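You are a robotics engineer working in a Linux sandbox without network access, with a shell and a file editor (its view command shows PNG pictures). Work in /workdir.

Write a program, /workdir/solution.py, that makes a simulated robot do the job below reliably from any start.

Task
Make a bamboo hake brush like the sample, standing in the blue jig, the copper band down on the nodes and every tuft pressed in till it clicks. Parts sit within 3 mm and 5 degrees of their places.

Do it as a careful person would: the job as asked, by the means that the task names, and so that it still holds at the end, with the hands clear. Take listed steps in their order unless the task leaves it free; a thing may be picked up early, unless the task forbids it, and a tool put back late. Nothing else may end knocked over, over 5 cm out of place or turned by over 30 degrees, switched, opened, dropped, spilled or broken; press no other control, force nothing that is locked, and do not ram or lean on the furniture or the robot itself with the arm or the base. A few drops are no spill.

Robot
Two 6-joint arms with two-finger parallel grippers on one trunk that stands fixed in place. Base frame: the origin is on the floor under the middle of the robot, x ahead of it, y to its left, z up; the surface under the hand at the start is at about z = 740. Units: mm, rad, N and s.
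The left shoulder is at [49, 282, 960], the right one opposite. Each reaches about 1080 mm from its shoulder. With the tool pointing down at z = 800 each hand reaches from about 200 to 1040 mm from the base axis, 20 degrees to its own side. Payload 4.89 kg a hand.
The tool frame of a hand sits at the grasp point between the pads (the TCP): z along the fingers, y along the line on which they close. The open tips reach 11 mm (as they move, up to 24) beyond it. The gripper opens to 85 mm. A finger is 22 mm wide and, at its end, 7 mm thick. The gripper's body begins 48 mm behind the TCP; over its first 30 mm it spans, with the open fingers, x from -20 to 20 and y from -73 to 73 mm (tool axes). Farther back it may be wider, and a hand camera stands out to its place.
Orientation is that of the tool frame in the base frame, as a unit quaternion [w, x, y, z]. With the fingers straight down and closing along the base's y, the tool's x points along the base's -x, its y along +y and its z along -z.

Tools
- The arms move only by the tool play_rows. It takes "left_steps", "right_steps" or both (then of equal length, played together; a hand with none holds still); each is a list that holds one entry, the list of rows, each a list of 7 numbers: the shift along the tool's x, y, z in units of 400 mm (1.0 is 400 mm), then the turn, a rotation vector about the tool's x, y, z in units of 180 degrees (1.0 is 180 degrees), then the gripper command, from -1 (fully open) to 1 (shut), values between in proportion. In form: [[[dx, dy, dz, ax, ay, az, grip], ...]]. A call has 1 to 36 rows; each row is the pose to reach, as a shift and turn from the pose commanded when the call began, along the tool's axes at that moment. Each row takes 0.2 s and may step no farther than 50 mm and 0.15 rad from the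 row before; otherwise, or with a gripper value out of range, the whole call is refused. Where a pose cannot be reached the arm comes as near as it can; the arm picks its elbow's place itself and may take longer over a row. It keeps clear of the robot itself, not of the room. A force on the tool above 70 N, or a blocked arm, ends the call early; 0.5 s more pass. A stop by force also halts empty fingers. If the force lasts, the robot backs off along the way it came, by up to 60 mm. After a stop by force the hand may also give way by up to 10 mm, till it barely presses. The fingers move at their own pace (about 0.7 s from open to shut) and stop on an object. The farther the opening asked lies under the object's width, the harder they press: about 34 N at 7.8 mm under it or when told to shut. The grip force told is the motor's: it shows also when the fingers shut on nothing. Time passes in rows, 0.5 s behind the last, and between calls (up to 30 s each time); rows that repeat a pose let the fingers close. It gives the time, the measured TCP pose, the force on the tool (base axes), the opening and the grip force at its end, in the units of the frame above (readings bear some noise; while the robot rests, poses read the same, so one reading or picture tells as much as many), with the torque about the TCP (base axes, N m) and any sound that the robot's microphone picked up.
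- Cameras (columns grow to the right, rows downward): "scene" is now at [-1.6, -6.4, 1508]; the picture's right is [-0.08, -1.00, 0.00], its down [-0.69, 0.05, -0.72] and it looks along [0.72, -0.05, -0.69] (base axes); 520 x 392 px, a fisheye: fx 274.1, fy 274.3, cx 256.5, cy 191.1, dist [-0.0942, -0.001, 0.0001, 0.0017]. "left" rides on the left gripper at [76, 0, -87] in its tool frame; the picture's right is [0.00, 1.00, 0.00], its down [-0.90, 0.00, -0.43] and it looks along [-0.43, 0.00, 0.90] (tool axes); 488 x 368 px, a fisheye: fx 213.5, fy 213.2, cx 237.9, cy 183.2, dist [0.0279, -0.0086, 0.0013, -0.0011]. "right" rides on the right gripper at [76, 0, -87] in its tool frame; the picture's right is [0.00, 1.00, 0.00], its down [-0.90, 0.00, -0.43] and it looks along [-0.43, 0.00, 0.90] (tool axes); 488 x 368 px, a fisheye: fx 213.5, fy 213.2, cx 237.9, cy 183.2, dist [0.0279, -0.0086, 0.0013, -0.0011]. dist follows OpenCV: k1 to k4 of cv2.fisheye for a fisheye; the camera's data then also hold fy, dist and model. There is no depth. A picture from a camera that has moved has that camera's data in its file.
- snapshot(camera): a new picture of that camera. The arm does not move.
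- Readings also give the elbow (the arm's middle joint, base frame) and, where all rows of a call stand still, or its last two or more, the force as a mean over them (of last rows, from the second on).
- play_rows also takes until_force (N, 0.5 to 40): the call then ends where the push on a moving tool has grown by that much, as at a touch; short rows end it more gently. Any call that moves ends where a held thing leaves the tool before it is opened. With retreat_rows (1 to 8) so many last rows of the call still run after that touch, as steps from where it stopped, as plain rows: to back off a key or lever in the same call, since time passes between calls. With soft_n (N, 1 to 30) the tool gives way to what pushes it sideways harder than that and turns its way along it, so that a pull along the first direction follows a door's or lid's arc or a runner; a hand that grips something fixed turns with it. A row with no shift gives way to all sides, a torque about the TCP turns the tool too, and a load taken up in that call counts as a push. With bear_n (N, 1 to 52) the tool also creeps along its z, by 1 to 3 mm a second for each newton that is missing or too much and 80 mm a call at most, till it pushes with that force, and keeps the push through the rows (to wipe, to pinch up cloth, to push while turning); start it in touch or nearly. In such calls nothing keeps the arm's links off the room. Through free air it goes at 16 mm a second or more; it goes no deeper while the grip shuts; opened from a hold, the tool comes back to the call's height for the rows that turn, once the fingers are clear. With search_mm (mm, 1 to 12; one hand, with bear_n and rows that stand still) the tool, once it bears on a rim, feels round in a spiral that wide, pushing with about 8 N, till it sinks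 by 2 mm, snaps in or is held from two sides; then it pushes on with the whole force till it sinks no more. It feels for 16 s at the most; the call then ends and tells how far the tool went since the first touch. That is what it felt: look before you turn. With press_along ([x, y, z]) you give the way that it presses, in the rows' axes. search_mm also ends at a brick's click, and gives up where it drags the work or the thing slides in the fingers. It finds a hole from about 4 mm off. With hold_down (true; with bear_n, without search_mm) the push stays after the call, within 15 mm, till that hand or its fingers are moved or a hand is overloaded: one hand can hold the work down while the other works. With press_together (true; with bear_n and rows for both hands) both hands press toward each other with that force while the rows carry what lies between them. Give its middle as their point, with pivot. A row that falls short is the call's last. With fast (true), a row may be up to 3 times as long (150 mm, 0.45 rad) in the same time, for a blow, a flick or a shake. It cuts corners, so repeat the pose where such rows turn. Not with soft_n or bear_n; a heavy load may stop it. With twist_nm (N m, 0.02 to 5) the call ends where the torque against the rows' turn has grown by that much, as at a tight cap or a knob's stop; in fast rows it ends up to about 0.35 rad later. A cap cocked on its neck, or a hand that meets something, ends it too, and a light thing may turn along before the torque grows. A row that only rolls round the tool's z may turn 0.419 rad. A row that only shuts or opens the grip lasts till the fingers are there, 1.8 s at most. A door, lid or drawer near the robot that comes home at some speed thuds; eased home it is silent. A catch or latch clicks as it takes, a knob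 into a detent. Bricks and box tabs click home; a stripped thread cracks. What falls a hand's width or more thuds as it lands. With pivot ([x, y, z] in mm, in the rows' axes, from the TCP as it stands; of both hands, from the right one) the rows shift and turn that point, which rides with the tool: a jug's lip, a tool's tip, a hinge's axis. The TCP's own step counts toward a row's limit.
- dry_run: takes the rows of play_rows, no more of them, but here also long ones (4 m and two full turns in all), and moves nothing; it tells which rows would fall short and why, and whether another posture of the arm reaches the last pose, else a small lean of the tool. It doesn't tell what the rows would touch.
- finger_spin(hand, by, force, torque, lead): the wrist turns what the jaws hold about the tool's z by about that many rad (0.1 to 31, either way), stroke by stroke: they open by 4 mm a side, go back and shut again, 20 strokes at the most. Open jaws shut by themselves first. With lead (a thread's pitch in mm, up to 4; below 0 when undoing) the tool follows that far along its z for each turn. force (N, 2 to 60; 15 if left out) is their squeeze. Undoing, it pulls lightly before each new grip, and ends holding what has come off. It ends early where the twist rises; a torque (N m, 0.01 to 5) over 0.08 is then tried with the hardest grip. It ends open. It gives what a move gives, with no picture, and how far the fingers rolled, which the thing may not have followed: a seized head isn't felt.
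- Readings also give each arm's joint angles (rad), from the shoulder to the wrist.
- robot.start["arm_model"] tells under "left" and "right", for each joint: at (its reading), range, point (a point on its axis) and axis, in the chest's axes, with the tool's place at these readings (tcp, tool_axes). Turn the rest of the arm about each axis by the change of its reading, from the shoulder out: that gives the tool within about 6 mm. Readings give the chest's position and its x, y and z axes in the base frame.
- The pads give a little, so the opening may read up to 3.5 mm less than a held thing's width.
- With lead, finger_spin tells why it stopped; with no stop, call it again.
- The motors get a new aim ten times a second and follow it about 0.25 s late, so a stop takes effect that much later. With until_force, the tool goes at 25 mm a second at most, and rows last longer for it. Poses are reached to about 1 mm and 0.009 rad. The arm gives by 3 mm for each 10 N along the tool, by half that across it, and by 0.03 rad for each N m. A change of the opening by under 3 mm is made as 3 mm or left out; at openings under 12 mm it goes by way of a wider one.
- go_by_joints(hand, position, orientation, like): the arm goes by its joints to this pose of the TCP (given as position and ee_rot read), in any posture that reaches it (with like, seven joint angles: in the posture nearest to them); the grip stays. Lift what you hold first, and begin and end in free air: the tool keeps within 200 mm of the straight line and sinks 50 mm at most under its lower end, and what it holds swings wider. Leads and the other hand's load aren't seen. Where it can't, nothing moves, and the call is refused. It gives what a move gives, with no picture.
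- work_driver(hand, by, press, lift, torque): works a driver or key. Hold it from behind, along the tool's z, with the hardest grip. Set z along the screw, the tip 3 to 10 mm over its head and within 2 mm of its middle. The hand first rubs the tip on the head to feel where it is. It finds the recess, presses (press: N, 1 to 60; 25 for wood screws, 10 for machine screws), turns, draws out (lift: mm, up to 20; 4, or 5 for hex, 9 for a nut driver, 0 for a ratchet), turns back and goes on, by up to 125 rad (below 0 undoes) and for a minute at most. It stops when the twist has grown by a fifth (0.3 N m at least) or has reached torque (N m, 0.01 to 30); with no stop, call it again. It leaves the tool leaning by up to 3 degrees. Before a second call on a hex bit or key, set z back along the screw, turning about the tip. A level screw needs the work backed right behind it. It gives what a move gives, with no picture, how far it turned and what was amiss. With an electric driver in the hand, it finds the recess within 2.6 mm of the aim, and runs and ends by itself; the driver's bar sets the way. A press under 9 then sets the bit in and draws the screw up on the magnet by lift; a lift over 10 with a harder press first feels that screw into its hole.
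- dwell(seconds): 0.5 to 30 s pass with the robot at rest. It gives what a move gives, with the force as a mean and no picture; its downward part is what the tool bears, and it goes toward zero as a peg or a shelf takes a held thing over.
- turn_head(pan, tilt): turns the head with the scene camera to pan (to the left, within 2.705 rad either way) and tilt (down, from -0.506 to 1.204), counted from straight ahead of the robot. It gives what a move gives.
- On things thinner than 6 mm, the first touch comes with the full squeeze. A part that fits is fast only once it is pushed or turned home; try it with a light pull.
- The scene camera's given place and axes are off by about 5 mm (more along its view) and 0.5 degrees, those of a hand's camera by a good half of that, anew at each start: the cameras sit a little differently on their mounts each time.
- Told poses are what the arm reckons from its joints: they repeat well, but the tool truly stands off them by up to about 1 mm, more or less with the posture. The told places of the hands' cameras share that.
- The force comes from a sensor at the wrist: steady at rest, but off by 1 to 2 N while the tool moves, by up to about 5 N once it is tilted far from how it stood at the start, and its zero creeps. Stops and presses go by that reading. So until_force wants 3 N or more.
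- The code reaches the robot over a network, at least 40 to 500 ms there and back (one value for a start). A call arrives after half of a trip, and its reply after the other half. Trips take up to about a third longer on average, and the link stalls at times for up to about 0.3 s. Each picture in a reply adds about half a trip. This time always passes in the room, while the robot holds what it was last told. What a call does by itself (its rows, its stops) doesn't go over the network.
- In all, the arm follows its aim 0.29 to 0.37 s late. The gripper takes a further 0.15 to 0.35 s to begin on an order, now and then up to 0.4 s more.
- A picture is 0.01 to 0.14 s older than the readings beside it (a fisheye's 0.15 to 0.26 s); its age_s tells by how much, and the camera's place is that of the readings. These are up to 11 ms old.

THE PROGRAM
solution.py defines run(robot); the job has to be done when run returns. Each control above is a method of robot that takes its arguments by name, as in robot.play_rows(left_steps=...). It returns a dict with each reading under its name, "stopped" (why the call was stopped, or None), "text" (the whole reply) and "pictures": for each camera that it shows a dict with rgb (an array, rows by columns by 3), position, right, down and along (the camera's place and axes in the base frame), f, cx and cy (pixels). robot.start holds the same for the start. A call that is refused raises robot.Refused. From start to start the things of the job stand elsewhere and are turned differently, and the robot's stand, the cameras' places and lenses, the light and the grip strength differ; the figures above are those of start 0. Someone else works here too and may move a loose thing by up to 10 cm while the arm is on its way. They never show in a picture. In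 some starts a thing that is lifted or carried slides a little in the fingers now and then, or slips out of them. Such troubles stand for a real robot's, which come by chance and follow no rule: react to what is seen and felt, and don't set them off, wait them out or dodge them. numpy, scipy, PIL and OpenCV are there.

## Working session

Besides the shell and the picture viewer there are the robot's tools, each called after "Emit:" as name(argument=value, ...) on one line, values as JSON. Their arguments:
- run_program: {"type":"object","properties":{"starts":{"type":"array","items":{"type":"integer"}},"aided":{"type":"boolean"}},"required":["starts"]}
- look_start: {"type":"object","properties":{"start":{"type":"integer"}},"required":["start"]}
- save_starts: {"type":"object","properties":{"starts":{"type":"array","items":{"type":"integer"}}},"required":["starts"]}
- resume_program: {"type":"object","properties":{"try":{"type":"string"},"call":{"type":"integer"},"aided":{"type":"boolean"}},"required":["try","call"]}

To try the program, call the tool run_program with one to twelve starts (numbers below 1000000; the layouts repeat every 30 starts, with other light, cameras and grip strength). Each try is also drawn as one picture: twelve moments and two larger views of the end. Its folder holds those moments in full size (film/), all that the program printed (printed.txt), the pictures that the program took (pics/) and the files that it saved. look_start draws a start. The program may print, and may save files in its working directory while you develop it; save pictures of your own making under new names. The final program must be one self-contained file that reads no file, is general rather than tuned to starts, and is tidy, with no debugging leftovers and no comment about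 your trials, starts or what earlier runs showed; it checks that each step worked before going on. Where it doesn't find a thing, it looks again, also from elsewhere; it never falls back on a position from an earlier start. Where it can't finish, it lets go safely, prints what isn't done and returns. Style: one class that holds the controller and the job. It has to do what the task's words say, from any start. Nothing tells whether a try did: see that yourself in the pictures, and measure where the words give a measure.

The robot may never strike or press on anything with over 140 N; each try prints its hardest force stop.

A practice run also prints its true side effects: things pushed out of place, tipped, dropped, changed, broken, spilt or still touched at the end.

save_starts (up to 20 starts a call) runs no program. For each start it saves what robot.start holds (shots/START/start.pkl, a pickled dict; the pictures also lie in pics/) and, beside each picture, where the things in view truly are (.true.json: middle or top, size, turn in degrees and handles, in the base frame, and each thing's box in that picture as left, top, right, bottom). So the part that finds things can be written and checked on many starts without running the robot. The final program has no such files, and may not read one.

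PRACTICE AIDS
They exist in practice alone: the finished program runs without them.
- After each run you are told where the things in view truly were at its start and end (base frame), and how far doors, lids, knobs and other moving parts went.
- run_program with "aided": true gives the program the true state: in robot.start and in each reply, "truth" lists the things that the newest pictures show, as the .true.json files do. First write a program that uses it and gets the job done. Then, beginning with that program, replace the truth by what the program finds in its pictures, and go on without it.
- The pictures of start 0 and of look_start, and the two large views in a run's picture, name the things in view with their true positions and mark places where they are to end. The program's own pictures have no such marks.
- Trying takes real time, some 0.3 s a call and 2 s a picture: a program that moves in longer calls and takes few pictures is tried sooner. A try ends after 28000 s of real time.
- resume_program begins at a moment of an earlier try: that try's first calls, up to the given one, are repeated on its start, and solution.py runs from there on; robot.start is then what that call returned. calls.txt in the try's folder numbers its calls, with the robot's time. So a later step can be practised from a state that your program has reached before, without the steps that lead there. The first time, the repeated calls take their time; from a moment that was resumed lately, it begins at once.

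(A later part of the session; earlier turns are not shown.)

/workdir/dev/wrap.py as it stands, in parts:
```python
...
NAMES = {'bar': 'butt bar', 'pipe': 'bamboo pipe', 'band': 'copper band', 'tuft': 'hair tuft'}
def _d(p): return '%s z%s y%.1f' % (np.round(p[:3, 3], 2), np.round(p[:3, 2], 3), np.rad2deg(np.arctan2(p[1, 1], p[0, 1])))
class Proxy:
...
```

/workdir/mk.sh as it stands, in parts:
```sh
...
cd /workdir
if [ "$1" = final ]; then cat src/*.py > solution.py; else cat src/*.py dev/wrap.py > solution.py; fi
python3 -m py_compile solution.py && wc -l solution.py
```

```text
truly, at the end (base frame, mm): walnut butt bar middle [650.0, 36.0, 777.0], turned 90.0 degrees; bamboo pipe middle [650.0, 69.0, 827.0], turned -89.0 degrees; bamboo pipe middle [650.0, 52.0, 827.0], turned -90.0 degrees; bamboo pipe middle [650.0, 36.0, 827.0], turned -91.0 degrees; bamboo pipe middle [651.0, 19.0, 827.0], turned -90.0 degrees; bamboo pipe middle [651.0, 3.0, 827.0], turned -91.0 degrees; copper band middle [650.0, 35.0, 846.0], turned 91.0 degrees; goat hair tuft middle [650.0, 52.0, 903.0], turned -77.0 degrees; goat hair tuft middle [651.0, 20.0, 903.0], turned -91.0 degrees; goat hair tuft middle [650.0, 36.0, 903.0], turned 49.0 degrees; goat hair tuft middle [650.0, 68.0, 903.0], turned -175.0 degrees; goat hair tuft middle [651.0, 3.0, 903.0], turned 113.0 degrees; yellow painting smock middle [689.0, 632.0, 772.0], its own corners (two of the hem, then the upper outer ends) [[684.0, 711.0, 741.0], [694.0, 639.0, 741.0], [591.0, 583.0, 741.0], [766.0, 687.0, 741.0]], the middle of its top edge [667.0, 549.0, 745.0], 20% lying open
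0.  1.] y90.2  | est-true [-0.2 -0.2 -0.6] yaw 49.0 tilt 0 real 418
 380.5 #178 CHOOSE tuft [-119.89 -174.54   24.5 ] z[-0.  0.  1.] y-45.0 right head 90 pitch -0 open 29.5 final cpu 0.1
 389.5 #181   measure [53] moved [0.08 0.43 0.  ] [-119.81 -174.11   24.5 ] z[-0.  0.  1.] y-45.0  | est-true [ 1.1 -0.2  0.1] yaw -90.0 tilt 0
 391.6 #183   measure [53, 54] moved [-0.14 -0.02  0.  ] [-119.95 -174.13   24.5 ] z[-0.  0.  1.] y-45.0  | est-true [ 0.9 -0.2  0.1] yaw -90.0 tilt 0
 396.5 #185   picked True w 13.2 43.2  | est-true [ 0.6 -0.3 -0.9] yaw -90.0 tilt 1
 400.4 #187   held 55 px [0.7  0.91 1.   1.2  0.   0.   0.  ] shift [ 0.01 -0.21  0.  ] turn [ 0.    0.04 -0.  ] w 13.2  | est-true [ 1.1 -0.2 -0.7] yaw -90.0 tilt 1
 400.4 #187   remeasure 55 pipe share 0.62 top [  0.58 -14.93 138.  ] moved [-0.06  1.03 -0.  ]  | est-true [ 0.6  0.3 -0.4] yaw -90.0 tilt 0
 404.9 #188     touch 4 True tool [ 0.77 -0.05  1.4 ] F [-0.2  0.2  2.3]  | est-true [ 0.5 -0.2 -0.5] yaw -90.0 tilt 1
 404.9 #189     ['heard: snap']
 407.5 #189     touch 17 True tool [  1.32 -14.52 178.4 ] F [-0.5  0.1  3.3]  | est-true [0.6 0.2 0.1] yaw -90.0 tilt 1
 410.5 #191   let go [  1.64 -14.63 153.5 ] z[-0. -0.  1.] y-44.8  | est-true [ 1.6  0.2 -0.9] yaw -90.0 tilt 1 real 453
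 410.5 #191 CHOOSE tuft [ -70.13 -324.8    24.5 ] z[0. 0. 1.] y90.0 right head 90 pitch -0 open 29.5 final cpu 0.1
 413.6 #193   measure [56] moved [0.29 1.35 0.  ] [ -69.85 -323.45   24.5 ] z[0. 0. 1.] y90.0  | est-true [0.9 0.4 0.1] yaw 115.0 tilt 0
 415.7 #195   measure [56, 57] moved [ 0.04 -0.25  0.  ] [ -69.81 -323.7    24.5 ] z[0. 0. 1.] y90.0  | est-true [1.  0.2 0.1] yaw 115.0 tilt 0
 421.2 #197   picked True w 13.2 43.1  | est-true [ 0.5  0.2 -0.8] yaw 115.0 tilt 0
 425.6 #199   held 58 px [ 0.72  0.95  1.11  1.12  0.    0.   -0.8 ] shift [ 0.   -0.24 -0.01] turn [-0.    0.06  0.  ] w 13.2  | est-true [ 1.1 -0.2  0.2] yaw 115.0 tilt 0
 425.6 #199   remeasure 58 pipe share 0.61 top [  1.07 -31.49 137.99] moved [ 0.03  0.68 -0.  ]  | est-true [ 2.2 -0.5 -0.4] yaw -90.0 tilt 0
 429.9 #200     touch 4 True tool [ 0.24 -0.22  1.41] F [-0.   0.1  1.7]  | est-true [ 0.3  0.1 -0.5] yaw 115.0 tilt 0
 429.9 #201     ['heard: snap']
 432.5 #201     touch 17 True tool [  1.43 -30.82 178.3 ] F [-0.5  0.1  2.7]  | est-true [ 0.7 -0.2 -0.1] yaw 114.0 tilt 1
 435.4 #203   let go [  1.78 -31.05 153.31] z[-0. -0.  1.] y90.2  | est-true [ 1.7  0.8 -1.1] yaw 113.0 tilt 1 real 488
The brush is made.
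 440.4 #204 end, real 492

start 13: the program ran to its end; ended at 325 s after 178 calls; force stops 0; side effects: none; picture: runs/013_start13/film.png
truly, at the start (base frame, mm): walnut butt bar middle [762.0, 190.0, 763.0], turned -50.0 degrees; bamboo pipe middle [660.0, 325.0, 813.0], turned -90.0 degrees; bamboo pipe middle [660.0, 277.0, 813.0], turned -90.0 degrees; bamboo pipe middle [660.0, 229.0, 813.0], turned -90.0 degrees; bamboo pipe middle [660.0, 181.0, 813.0], turned -90.0 degrees; bamboo pipe middle [660.0, 133.0, 813.0], turned -90.0 degrees; copper band middle [850.0, -118.0, 756.0], turned -177.0 degrees; goat hair tuft middle [658.0, -443.0, 773.0], turned -47.0 degrees; goat hair tuft middle [593.0, -61.0, 773.0], turned -162.0 degrees; goat hair tuft middle [660.0, -259.0, 780.0], turned -90.0 degrees; goat hair tuft middle [650.0, -127.0, 773.0], turned -17.0 degrees; goat hair tuft middle [634.0, -392.0, 773.0], turned -69.0 degrees; bamboo sample brush middle [820.0, -320.0, 835.0], turned -90.0 degrees; iron brush jig middle [700.0, -15.0, 762.0], turned -90.0 degrees; brush parts board middle [700.0, -15.0, 758.0], turned -90.0 degrees; yellow painting smock middle [739.0, 582.0, 772.0], its own corners (two of the hem, then the upper outer ends) [[734.0, 661.0, 741.0], [744.0, 589.0, 741.0], [641.0, 533.0, 741.0], [816.0, 637.0, 741.0]], the middle of its top edge [717.0, 499.0, 745.0], 20% lying open
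truly, at the end (base frame, mm): walnut butt bar middle [700.0, -15.0, 777.0], turned -90.0 degrees; bamboo pipe middle [699.0, 1.0, 827.0], turned -90.0 degrees; bamboo pipe middle [700.0, -16.0, 827.0], turned -90.0 degrees; bamboo pipe middle [647.0, -44.0, 757.0], turned -172.0 degrees; bamboo pipe middle [699.0, -31.0, 827.0], turned -90.0 degrees; bamboo pipe middle [700.0, -48.0, 827.0], turned -90.0 degrees; copper band middle [850.0, -118.0, 756.0], turned -177.0 degrees; goat hair tuft middle [658.0, -443.0, 773.0], turned -47.0 degrees; goat hair tuft middle [580.0, -190.0, 756.0], turned 137.0 degrees; goat hair tuft middle [660.0, -259.0, 780.0], turned -90.0 degrees; goat hair tuft middle [720.0, -190.0, 773.0], turned -15.0 degrees; goat hair tuft middle [634.0, -392.0, 773.0], turned -69.0 degrees; yellow painting smock middle [739.0, 582.0, 772.0], its own corners (two of the hem, then the upper outer ends) [[734.0, 661.0, 741.0], [744.0, 589.0, 741.0], [641.0, 533.0, 741.0], [816.0, 637.0, 741.0]], the middle of its top edge [717.0, 499.0, 745.0], 20% lying open
.5 ] z[0. 0. 1.] y90.0  | est-true [-0.5  1.7  0.9] yaw -47.0 tilt 0
         tuft [ -66.83 -376.74   24.5 ] z[0. 0. 1.] y90.0  | est-true [-0.3  0.7  0.9] yaw -69.0 tilt 0
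         tuft [-119.18 -174.74    6.8 ] z[-0.71 -0.71  0.  ] y45.0  | est-true [1.  0.7 0.2] yaw 137.0 tilt 88
         tuft [ -40.  -243.    31.5] z[0. 0. 1.] y90.0  | est-true [0.3 1.5 0.9] yaw -90.0 tilt 0
         band [ 149.83 -104.34    7.5 ] z[0. 0. 1.] y-178.7  | est-true [-0.1 -0.5  0.9] yaw -177.0 tilt 0
         tuft [  21.14 -174.99   24.5 ] z[0. 0. 1.] y90.0  | est-true [1.3 0.6 0.9] yaw -15.0 tilt 0
         pipe [-54.33 -29.54   6.5 ] z[ 0.11 -0.99  0.  ] y96.2  | est-true [-1.4 -0.  -1.1] yaw -172.0 tilt 89
Trouble: no room to take a pipe.
 314.3 #173 stock True views [50, 51] cpu 0.1
         tuft [ -43.11 -426.83   24.5 ] z[0. 0. 1.] y90.0  | est-true [-0.5  1.7  0.9] yaw -47.0 tilt 0
         tuft [ -66.83 -376.74   24.5 ] z[0. 0. 1.] y90.0  | est-true [-0.3  0.7  0.9] yaw -69.0 tilt 0
         tuft [-119.18 -174.74    6.8 ] z[-0.71 -0.71  0.  ] y45.0  | est-true [1.  0.7 0.2] yaw 137.0 tilt 88
         band [ 149.83 -103.34    7.5 ] z[0. 0. 1.] y-177.5  | est-true [-0.1  0.5  0.9] yaw -177.0 tilt 0
         tuft [ -40.  -244.    31.5] z[0. 0. 1.] y90.0  | est-true [0.3 0.5 0.9] yaw -90.0 tilt 0
         tuft [  20.14 -174.99   24.5 ] z[0. 0. 1.] y90.0  | est-true [0.3 0.6 0.9] yaw -15.0 tilt 0
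         pipe [-54.33 -28.54   6.5 ] z[ 0.12 -0.99  0.  ] y97.2  | est-true [-1.4  1.  -1.1] yaw -172.0 tilt 89
Trouble: no room to take a pipe.
 320.2 #177 stock True views [52, 53] cpu 0.1
         tuft [ -43.11 -426.83   24.5 ] z[0. 0. 1.] y90.0  | est-true [-0.5  1.7  0.9] yaw -47.0 tilt 0
         tuft [ -66.83 -376.74   24.5 ] z[0. 0. 1.] y90.0  | est-true [-0.3  0.7  0.9] yaw -69.0 tilt 0
         tuft [-119.18 -174.74    6.8 ] z[-0.71 -0.71  0.  ] y45.0  | est-true [1.  0.7 0.2] yaw 137.0 tilt 88
         pipe [-54.33 -28.54   6.5 ] z[ 0.12 -0.99  0.  ] y97.2  | est-true [-1.4  1.  -1.1] yaw -172.0 tilt 89
         band [ 148.83 -101.34    7.5 ] z[0. 0. 1.] y-177.5  | est-true [-1.1  2.5  0.9] yaw -177.0 tilt 0
         tuft [  19.14 -174.99   24.5 ] z[0. 0. 1.] y90.0  | est-true [-0.7  0.6  0.9] yaw -15.0 tilt 0
         tuft [ -41.  -244.    31.5] z[0. 0. 1.] y90.0  | est-true [-0.7  0.5  0.9] yaw -90.0 tilt 0
Trouble: no room to take a pipe.
Not finished: too much has gone wrong. Still to be put in: pipe, band, tuft, tuft, tuft, tuft, tuft.
 324.6 #178 end, real 385

start 14: the program ran to its end; ended at 379 s after 176 calls; force stops 0; side effects: none; picture: runs/013_start14/film.png
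truly, at the start (base frame, mm): walnut butt bar middle [777.0, -3.0, 763.0], turned -10.0 degrees; bamboo pipe middle [610.0, 325.0, 813.0], turned -90.0 degrees; bamboo pipe middle [610.0, 277.0, 813.0], turned -90.0 degrees; bamboo pipe middle [610.0, 229.0, 813.0], turned -90.0 degrees; bamboo pipe middle [610.0, 181.0, 813.0], turned -90.0 degrees; bamboo pipe middle [610.0, 133.0, 813.0], turned -90.0 degrees; copper band middle [681.0, -209.0, 756.0], turned 33.0 degrees; goat hair tuft middle [556.0, -41.0, 773.0], turned 170.0 degrees; goat hair tuft middle [513.0, -56.0, 773.0], turned -166.0 degrees; goat hair tuft middle [610.0, -259.0, 780.0], turned -90.0 degrees; goat hair tuft middle [561.0, -104.0, 773.0], turned -60.0 degrees; goat hair tuft middle [592.0, -402.0, 773.0], turned 88.0 degrees; bamboo sample brush middle [770.0, -320.0, 835.0], turned -90.0 degrees; iron brush jig middle [650.0, -15.0, 762.0], turned -90.0 degrees; brush parts board middle [650.0, -15.0, 758.0], turned -90.0 degrees
truly, at the end (base frame, mm): walnut butt bar middle [650.0, -15.0, 777.0], turned -90.0 degrees; bamboo pipe middle [650.0, 19.0, 827.0], turned -91.0 degrees; bamboo pipe middle [650.0, 2.0, 827.0], turned -90.0 degrees; bamboo pipe middle [650.0, -15.0, 827.0], turned -67.0 degrees; bamboo pipe middle [650.0, -31.0, 827.0], turned -90.0 degrees; bamboo pipe middle [650.0, -47.0, 827.0], turned -90.0 degrees; copper band middle [649.0, -14.0, 846.0], turned 90.0 degrees; goat hair tuft middle [650.0, 19.0, 903.0], turned 168.0 degrees; goat hair tuft middle [650.0, -15.0, 903.0], turned -166.0 degrees; goat hair tuft middle [649.0, -31.0, 903.0], turned -120.0 degrees; goat hair tuft middle [650.0, 2.0, 903.0], turned -60.0 degrees; goat hair tuft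 middle [650.0, -47.0, 903.0], turned 61.0 degrees; yellow painting smock middle [689.0, 582.0, 772.0], its own corners (two of the hem, then the upper outer ends) [[684.0, 661.0, 741.0], [694.0, 589.0, 741.0], [591.0, 533.0, 741.0], [766.0, 637.0, 741.0]], the middle of its top edge [667.0, 499.0, 745.0], 20% lying open; bamboo sample brush middle [770.0, -320.0, 835.0], turned -90.0 degrees
24.8 #151 CHOOSE tuft [ -40.  -244.    31.5] z[0. 0. 1.] y90.0 right head 90 pitch -0 open 29.5 final cpu 0.1
 327.6 #153   measure [45] moved [-0.33 -0.15  0.  ] [ -40.33 -244.15   31.5 ] z[0. 0. 1.] y90.0  | est-true [-0.5  0.2  0. ] yaw -90.0 tilt 0
 329.6 #155   measure [45, 46] moved [-0.02  0.08  0.  ] [ -40.35 -244.07   31.5 ] z[0. 0. 1.] y90.0  | est-true [-0.5  0.3  0. ] yaw -90.0 tilt 0
 334.7 #157   picked True w 14.1 35.1  | est-true [ 0.2  0.3 -0.9] yaw -90.0 tilt 1
 334.7 #158     !!SLID tuft [ 0.09 -0.9  -1.6 ] tilt 1 w 13.2 34.4 
 338.7 #159   held 47 px [2.06 2.05 1.19 1.03 0.   0.   1.5 ] shift [-0.07 -0.02 -0.04] turn [ 0.   -0.04 -0.  ] w 13.2  | est-true [-0.6  0.5 -2.5] yaw -120.0 tilt 1
 338.7 #159   remeasure 47 pipe share 0.65 top [ -0.45 -16.09 138.  ] moved [ 0.27  0.25 -0.  ]  | est-true [ 0.1 -0.2 -0.5] yaw -90.0 tilt 0
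 343.4 #160     touch 4 True tool [ 0.42 -0.14 -0.86] F [ 0.4 -0.6  1.2]  | est-true [-0.3 -0.  -2.9] yaw -120.0 tilt 1
 343.4 #161     ['heard: snap']
 346.1 #161     touch 17 True tool [  0.58 -15.46 175.6 ] F [-0.1 -1.   2.6]  | est-true [ 0.2  0.5 -2.3] yaw -120.0 tilt 0
 349.2 #163   let go [  0.61 -15.89 151.24] z[-0.   -0.01  1.  ] y90.0  | est-true [ 1.2  1.5 -3.3] yaw -120.0 tilt 0 real 390
 349.2 #163 CHOOSE tuft [ -59.06 -387.47   24.5 ] z[0. 0. 1.] y90.0 right head 90 pitch -0 open 29.5 final cpu 0.1
 352.0 #165   measure [48] moved [0.59 0.1  0.  ] [ -58.48 -387.38   24.5 ] z[0. 0. 1.] y90.0  | est-true [-0.6 -0.1  0. ] yaw 88.0 tilt 0
 354.0 #167   measure [48, 49] moved [0.   0.04 0.  ] [ -58.48 -387.34   24.5 ] z[0. 0. 1.] y90.0  | est-true [-0.6 -0.   0. ] yaw 88.0 tilt 0
 358.9 #169   picked True w 13.5 34.7  | est-true [-0.5 -0.  -1. ] yaw 88.0 tilt 1
 363.5 #171   held 50 px [ 0.12  0.82  1.    0.92 -0.    0.   -0.  ] shift [-0.04  0.05 -0.03] turn [ 0.   -0.01 -0.  ] w 13.2  | est-true [-0.2  0.1 -0.6] yaw 61.0 tilt 1
 363.5 #171   remeasure 50 pipe share 0.60 top [ -0.49 -32.64 138.  ] moved [ 0.35 -0.23  0.  ]  | est-true [-0.8 -0.2 -0.5] yaw -90.0 tilt 0
 368.0 #172     touch 4 True tool [ 0.53 -0.36  0.63] F [ 0.5 -0.7  0.9]  | est-true [-0.2  0.3 -1.4] yaw 61.0 tilt 0
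 368.0 #173     ['heard: snap']
 370.6 #173     touch 17 True tool [  0.17 -32.56 177.1 ] F [ 1.1 -0.5  2.2]  | est-true [-0.3 -0.1 -0.7] yaw 61.0 tilt 0
 373.6 #175   let go [  0.12 -32.5  152.83] z[-0.   -0.01  1.  ] y90.0  | est-true [-0.3 -0.1 -1.7] yaw 61.0 tilt 0 real 416
The brush is made.
 378.5 #176 end, real 419

start 15: the program ran to its end; ended at 354 s after 175 calls; force stops 0; side effects: none; picture: runs/013_start15/film.png
truly, at the start (base frame, mm): walnut butt bar middle [802.0, 73.0, 763.0], turned -62.0 degrees; bamboo pipe middle [610.0, 325.0, 813.0], turned -90.0 degrees; bamboo pipe middle [610.0, 277.0, 813.0], turned -90.0 degrees; bamboo pipe middle [610.0, 229.0, 813.0], turned -90.0 degrees; bamboo pipe middle [610.0, 181.0, 813.0], turned -90.0 degrees; bamboo pipe middle [610.0, 133.0, 813.0], turned -90.0 degrees; copper band middle [719.0, -207.0, 756.0], turned 3.0 degrees; goat hair tuft middle [597.0, -393.0, 773.0], turned -44.0 degrees; goat hair tuft middle [579.0, -426.0, 773.0], turned 131.0 degrees; goat hair tuft middle [580.0, -97.0, 773.0], turned -7.0 degrees; goat hair tuft middle [610.0, -307.0, 780.0], turned -90.0 degrees; goat hair tuft middle [610.0, -355.0, 780.0], turned -90.0 degrees; bamboo sample brush middle [770.0, -320.0, 835.0], turned -90.0 degrees; iron brush jig middle [650.0, -15.0, 762.0], turned -90.0 degrees; brush parts board middle [650.0, -15.0, 758.0], turned -90.0 degrees
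truly, at the end (base frame, mm): walnut butt bar middle [650.0, -15.0, 777.0], turned -90.0 degrees; bamboo pipe middle [650.0, 18.0, 827.0], turned -110.0 degrees; bamboo pipe middle [650.0, 1.0, 827.0], turned -90.0 degrees; bamboo pipe middle [650.0, -15.0, 827.0], turned -90.0 degrees; bamboo pipe middle [650.0, -31.0, 827.0], turned -90.0 degrees; bamboo pipe middle [650.0, -48.0, 827.0], turned -88.0 degrees; copper band middle [650.0, -15.0, 846.0], turned 91.0 degrees; goat hair tuft middle [650.0, -31.0, 903.0], turned -44.0 degrees; goat hair tuft middle [650.0, -47.0, 903.0], turned 134.0 degrees; goat hair tuft middle [650.0, 18.0, 903.0], turned -9.0 degrees; goat hair tuft middle [650.0, 1.0, 903.0], turned -90.0 degrees; goat hair tuft middle [650.0, -15.0, 903.0], turned -90.0 degrees; yellow painting smock middle [689.0, 582.0, 772.0], its own corners (two of the hem, then the upper outer ends) [[684.0, 661.0, 741.0], [694.0, 589.0, 741.0], [591.0, 533.0, 741.0], [766.0, 637.0, 741.0]], the middle of its top edge [667.0, 499.0, 745.0], 20% lying open; bamboo sample brush middle [770.0, -320.0, 835.0], turned -90.0 degrees
open 29.5 final cpu 0.1
 304.1 #152   measure [45] moved [-1.41 -0.2   0.  ] [ -55.05 -377.44   24.5 ] z[0. 0. 1.] y90.0  | est-true [-0.7 -0.8  0.1] yaw -44.0 tilt 0
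 305.9 #154   measure [45, 46] moved [ 0.51 -0.68  0.  ] [ -54.54 -378.12   24.5 ] z[0. 0. 1.] y90.0  | est-true [-0.2 -1.5  0.1] yaw -44.0 tilt 0
 310.5 #156   picked True w 14.1 26.2  | est-true [ 0.3 -1.5 -0.8] yaw -44.0 tilt 0
 315.1 #158   held 47 px [1.48 1.67 1.   0.87 0.   0.   0.  ] shift [0.06 0.11 0.04] turn [-0.    0.02 -0.  ] w 14.1  | est-true [-0.2 -1.4 -0.5] yaw -44.0 tilt 0
 315.1 #158   remeasure 47 pipe share 0.76 top [  0.35 -15.97 138.  ] moved [-0.48  0.35 -0.  ]  | est-true [ 0.6 -1.5 -0.4] yaw -90.0 tilt 0
 319.4 #159     touch 4 True tool [-0.26  0.27  1.36] F [ 0.2 -0.2  1.1]  | est-true [ 0.1 -1.9 -0.5] yaw -44.0 tilt 0
 319.4 #160     !!SLID tuft [-0.04  0.21 -3.  ] tilt 0 w 14.1 26.2 touch
 319.4 #160     ['heard: snap']
 321.9 #160     touch 17 False tool [  0.08 -15.63 174.7 ] F [ 0.1 -0.  17.1]  | est-true [ 0.3 -2.  -3.5] yaw -44.0 tilt 0
 324.6 #162   let go [  0.19 -15.79 149.86] z[-0.01 -0.    1.  ] y90.3  | est-true [ 0.3 -1.  -4.5] yaw -44.0 tilt 0 real 372
 324.6 #162 CHOOSE tuft [ -71.27 -412.25   24.5 ] z[0. 0. 1.] y90.0 right head 90 pitch -0 open 29.5 final cpu 0.1
 328.0 #164   measure [48] moved [-1.45  1.7   0.  ] [ -72.72 -410.56   24.5 ] z[0. 0. 1.] y90.0  | est-true [-0.3 -1.   0.1] yaw 131.0 tilt 0
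 329.9 #166   measure [48, 49] moved [ 0.06 -0.28  0.  ] [ -72.66 -410.84   24.5 ] z[0. 0. 1.] y90.0  | est-true [-0.2 -1.2  0.1] yaw 131.0 tilt 0
 334.6 #168   picked True w 14.1 26.1  | est-true [ 0.5 -1.2 -0.9] yaw 131.0 tilt 1
 339.2 #170   held 50 px [ 0.85  1.63  1.    1.02 -0.    0.   -0.7 ] shift [-0.04  0.    0.02] turn [ 0.   -0.21 -0.  ] w 14.1  | est-true [ 0.4 -1.6 -0.7] yaw 131.0 tilt 1
 339.2 #170   remeasure 50 pipe share 0.54 top [  0.4  -32.57 138.  ] moved [-0.59 -0.1   0.  ]  | est-true [ 0.6 -0.9 -0.4] yaw -90.0 tilt 0
 343.5 #171     touch 4 True tool [-0.57  0.3   1.28] F [ 0.2 -0.   0.8]  | est-true [-0.1 -1.6 -0.6] yaw 131.0 tilt 0
 343.5 #172     !!SLID tuft [-0.02 -0.17 -3.59] tilt 0 w 14.1 26.1 touch
 343.5 #172     ['heard: snap']
 346.1 #172     touch 17 False tool [  0.33 -32.43 173.4 ] F [-0.5 -0.2 16.9]  | est-true [-0.2 -1.6 -4.2] yaw 133.0 tilt 0
 348.7 #174   let go [  0.6  -32.4  149.18] z[-0.01 -0.01  1.  ] y90.3  | est-true [ 0.8 -1.6 -5.2] yaw 134.0 tilt 0 real 400
The brush is made.
 353.5 #175 end, real 403

start 16: the program ran to its end; ended at 20 s after 10 calls; force stops 0; side effects: none; picture: runs/013_start16/film.png
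truly, at the start (base frame, mm): walnut butt bar middle [792.0, 2.0, 763.0], turned 38.0 degrees; bamboo pipe middle [610.0, 375.0, 813.0], turned -90.0 degrees; bamboo pipe middle [610.0, 327.0, 813.0], turned -90.0 degrees; bamboo pipe middle [610.0, 279.0, 813.0], turned -90.0 degrees; bamboo pipe middle [610.0, 231.0, 813.0], turned -90.0 degrees; bamboo pipe middle [610.0, 183.0, 813.0], turned -90.0 degrees; copper band middle [743.0, 184.0, 756.0], turned -109.0 degrees; goat hair tuft middle [612.0, -63.0, 773.0], turned -49.0 degrees; goat hair tuft middle [573.0, -45.0, 773.0], turned -119.0 degrees; goat hair tuft middle [511.0, -44.0, 773.0], turned 155.0 degrees; goat hair tuft middle [575.0, -375.0, 773.0], turned 44.0 degrees; goat hair tuft middle [610.0, -305.0, 780.0], turned -90.0 degrees; iron brush jig middle [650.0, 35.0, 762.0], turned -90.0 degrees; brush parts board middle [650.0, 35.0, 758.0], turned -90.0 degrees; bamboo sample brush middle [770.0, -270.0, 835.0], turned -90.0 degrees; yellow painting smock middle [689.0, 632.0, 772.0], its own corners (two of the hem, then the upper outer ends) [[684.0, 711.0, 741.0], [694.0, 639.0, 741.0], [591.0, 583.0, 741.0], [766.0, 687.0, 741.0]], the middle of its top edge [667.0, 549.0, 745.0], 20% lying open
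truly, at the end (base frame, mm): walnut butt bar middle [792.0, 2.0, 763.0], turned 38.0 degrees; bamboo pipe middle [610.0, 375.0, 813.0], turned -90.0 degrees; bamboo pipe middle [610.0, 327.0, 813.0], turned -90.0 degrees; bamboo pipe middle [610.0, 279.0, 813.0], turned -90.0 degrees; bamboo pipe middle [610.0, 231.0, 813.0], turned -90.0 degrees; bamboo pipe middle [610.0, 183.0, 813.0], turned -90.0 degrees; copper band middle [743.0, 184.0, 756.0], turned -109.0 degrees; goat hair tuft middle [612.0, -63.0, 773.0], turned -49.0 degrees; goat hair tuft middle [573.0, -45.0, 773.0], turned -119.0 degrees; goat hair tuft middle [511.0, -44.0, 773.0], turned 155.0 degrees; goat hair tuft middle [575.0, -375.0, 773.0], turned 44.0 degrees; goat hair tuft middle [610.0, -305.0, 780.0], turned -90.0 degrees; iron brush jig middle [650.0, 35.0, 762.0], turned -90.0 degrees; brush parts board middle [650.0, 35.0, 758.0], turned -90.0 degrees; bamboo sample brush middle [770.0, -270.0, 835.0], turned -90.0 degrees; yellow painting smock middle [689.0, 632.0, 772.0], its own corners (two of the hem, then the upper outer ends) [[684.0, 711.0, 741.0], [694.0, 639.0, 741.0], [591.0, 583.0, 741.0], [766.0, 687.0, 741.0]], the middle of its top edge [667.0, 549.0, 745.0], 20% lying open
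Not finished: the left arm fell short (None). Still to be put in: bar, pipe, pipe, pipe, pipe, pipe, band, tuft, tuft, tuft, tuft, tuft.
  20.3 #10 end, real 21
```

```bash
cd /workdir; python3 - <<'E'
s=open('dev/wrap.py').read()
s=s.replace("def _d(p):","""_log = open('log.txt', 'w'); _print = print
def print(*a, **k):
    _print(*a, file=_log, flush=True)
    if str(a[0]).startswith(('Trouble', 'Not ', 'The ', 'ABORT')): _print(str(a[0])[:110])
def _d(p):""")
open('dev/wrap.py','w').write(s)
E
for s in 0 3 4 5 6 9 11 12 13 14 15; do echo "== $s"; grep -h "SLID\|Trouble" runs/013_start$s/printed.txt | grep -v touch | cut -c1-130 | head -14; done; grep -n -A12 "CHOOSE bar" runs/013_start11/printed.txt | cut -c1-230
```

```text
== 0
Trouble: the right arm fell short (None).
Trouble: the right arm fell short (None).
Trouble: the right arm fell short (stopped in row 23 (right hand): the arm was blocked (forearm on something outside); the command
Trouble: the right arm fell short (stopped in row 3 (right hand): the arm was blocked; the commanded pose is now the measured one)
Trouble: the right arm fell short (stopped in row 3 (right hand): the arm was blocked; the commanded pose is now the measured one)
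Trouble: the right arm fell short (stopped in row 3 (right hand): the arm was blocked (forearm on something outside); the commande
Trouble: the right arm fell short (stopped in row 2 (right hand): the arm was blocked (forearm on something outside); the commande
Trouble: the right arm fell short (stopped in row 3 (right hand): the arm was blocked (forearm on something outside); the commande
== 3
== 4
== 5
== 6
 114.1 #50     !!SLID tuft [ 1.23 -0.17  1.16] tilt 2 w 14.0 34.0 
 272.2 #133     !!SLID band [ 13.22 -40.61 150.7 ] tilt 0 w 0.0 27.1 
Trouble: the part slipped out of the fingers.
== 9
== 11
 353.4 #173     !!SLID tuft [ 1.07 -0.15 -2.4 ] tilt 1 w 13.7 22.9 
Trouble: the right arm fell short (None).
Trouble: the right arm fell short (None).
 380.0 #186     !!SLID tuft [-0.1  -0.13 -2.7 ] tilt 2 w 13.7 22.5 
Trouble: the right arm fell short (None).
Trouble: the right arm fell short (None).
 407.7 #201     !!SLID tuft [ 0.04 -0.15 -3.6 ] tilt 2 w 13.7 22.4 
Trouble: the right arm fell short (None).
Trouble: the right arm fell short (None).
== 12
== 13
 149.9 #76     !!SLID pipe [ 4.78 -0.21 13.41] tilt 7 w 12.9 39.8 
 159.2 #83     !!SLID pipe [-1.69 -0.   -0.08] tilt 8 w 12.9 39.5 
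Trouble: the pipe does not go in.
 272.9 #149     !!SLID tuft [-1.9 -0.1  1. ] tilt 0 w 13.9 39.4 
Trouble: no room to take a pipe.
Trouble: no room to take a pipe.
Trouble: no room to take a pipe.
Trouble: no room to take a pipe.
Trouble: no room to take a pipe.
Trouble: no room to take a pipe.
== 14
 334.7 #158     !!SLID tuft [ 0.09 -0.9  -1.6 ] tilt 1 w 13.2 34.4 
== 15
16:  68.9 #31 CHOOSE bar [142.57 203.77  14.  ] z[0. 0. 1.] y-118.8 left head 61 pitch -0 open 40.0 final cpu 0.0
17-  80.4 #34   measure [13] moved [-1.16  1.05  0.  ] [141.41 204.82  14.  ] z[0. 0. 1.] y-119.1  | est-true [-0.1 -0.5  0.3] yaw 61.0 tilt 0
18-  84.0 #36   measure [13, 14] moved [ 0.1  -0.11  0.  ] [141.51 204.71  14.  ] z[0. 0. 1.] y-119.0  | est-true [ 0.  -0.6  0.3] yaw 61.0 tilt 0
19-  88.4 #38   picked True w 24.1 22.5  | est-true [ 0.2 -0.7  0.3] yaw 61.0 tilt 0
20-  91.8 #40   held 15 px [ 0.62  1.68  1.    1.    0.   -0.41 -0.  ] shift [-0.67  0.1   0.01] turn [0.   0.01 0.  ] w 24.1  | est-true [-0.1 -0.7 -0.2] yaw 90.0 tilt 0
21-  91.8 #40   remeasure 15 jig share 0.91 top [-0.02 -0.08 26.  ] moved [-0.02 -0.08  0.  ]  | est-true [-0.  -1.   0.3] yaw -90.0 tilt 0
22-  96.1 #41     touch 4 True tool [ 0.27  0.19 -0.01] F [ 0.5 -0.3  0.7]  | est-true [0.3 0.3 0.3] yaw 90.0 tilt 0
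23-  98.9 #43   let go [ 0.35  0.25 27.99] z[0.   0.01 1.  ] y-90.0  | est-true [0.3 0.3 0.3] yaw 90.0 tilt 0 real 111
24- 101.9 #45   remeasure 16 bar share 0.87 top [ 0.11 -0.26 42.  ] moved [-0.24 -0.5   0.  ]  | est-true [ 0.1 -0.2  0.3] yaw 90.0 tilt 0
25- 101.9 #45 CHOOSE pipe [-40. 148.  64.] z[0. 0. 1.] y90.0 left head -90 pitch -0 open 28.8 final cpu 0.3
26- 108.9 #47   measure [17] moved [-0.39 -0.28  0.  ] [-40.39 147.72  64.  ] z[0. 0. 1.] y90.0  | est-true [-0.  -1.1  0.3] yaw -90.0 tilt 0
27- 110.9 #49   measure [17, 18] moved [-0.23 -0.02  0.  ] [-40.62 147.7   64.  ] z[0. 0. 1.] y90.0  | est-true [-0.3 -1.1  0.3] yaw -90.0 tilt 0
28- 116.0 #51   picked True w 13.0 22.4  | est-true [ 0.1 -1.4  0.4] yaw -90.0 tilt 0
```

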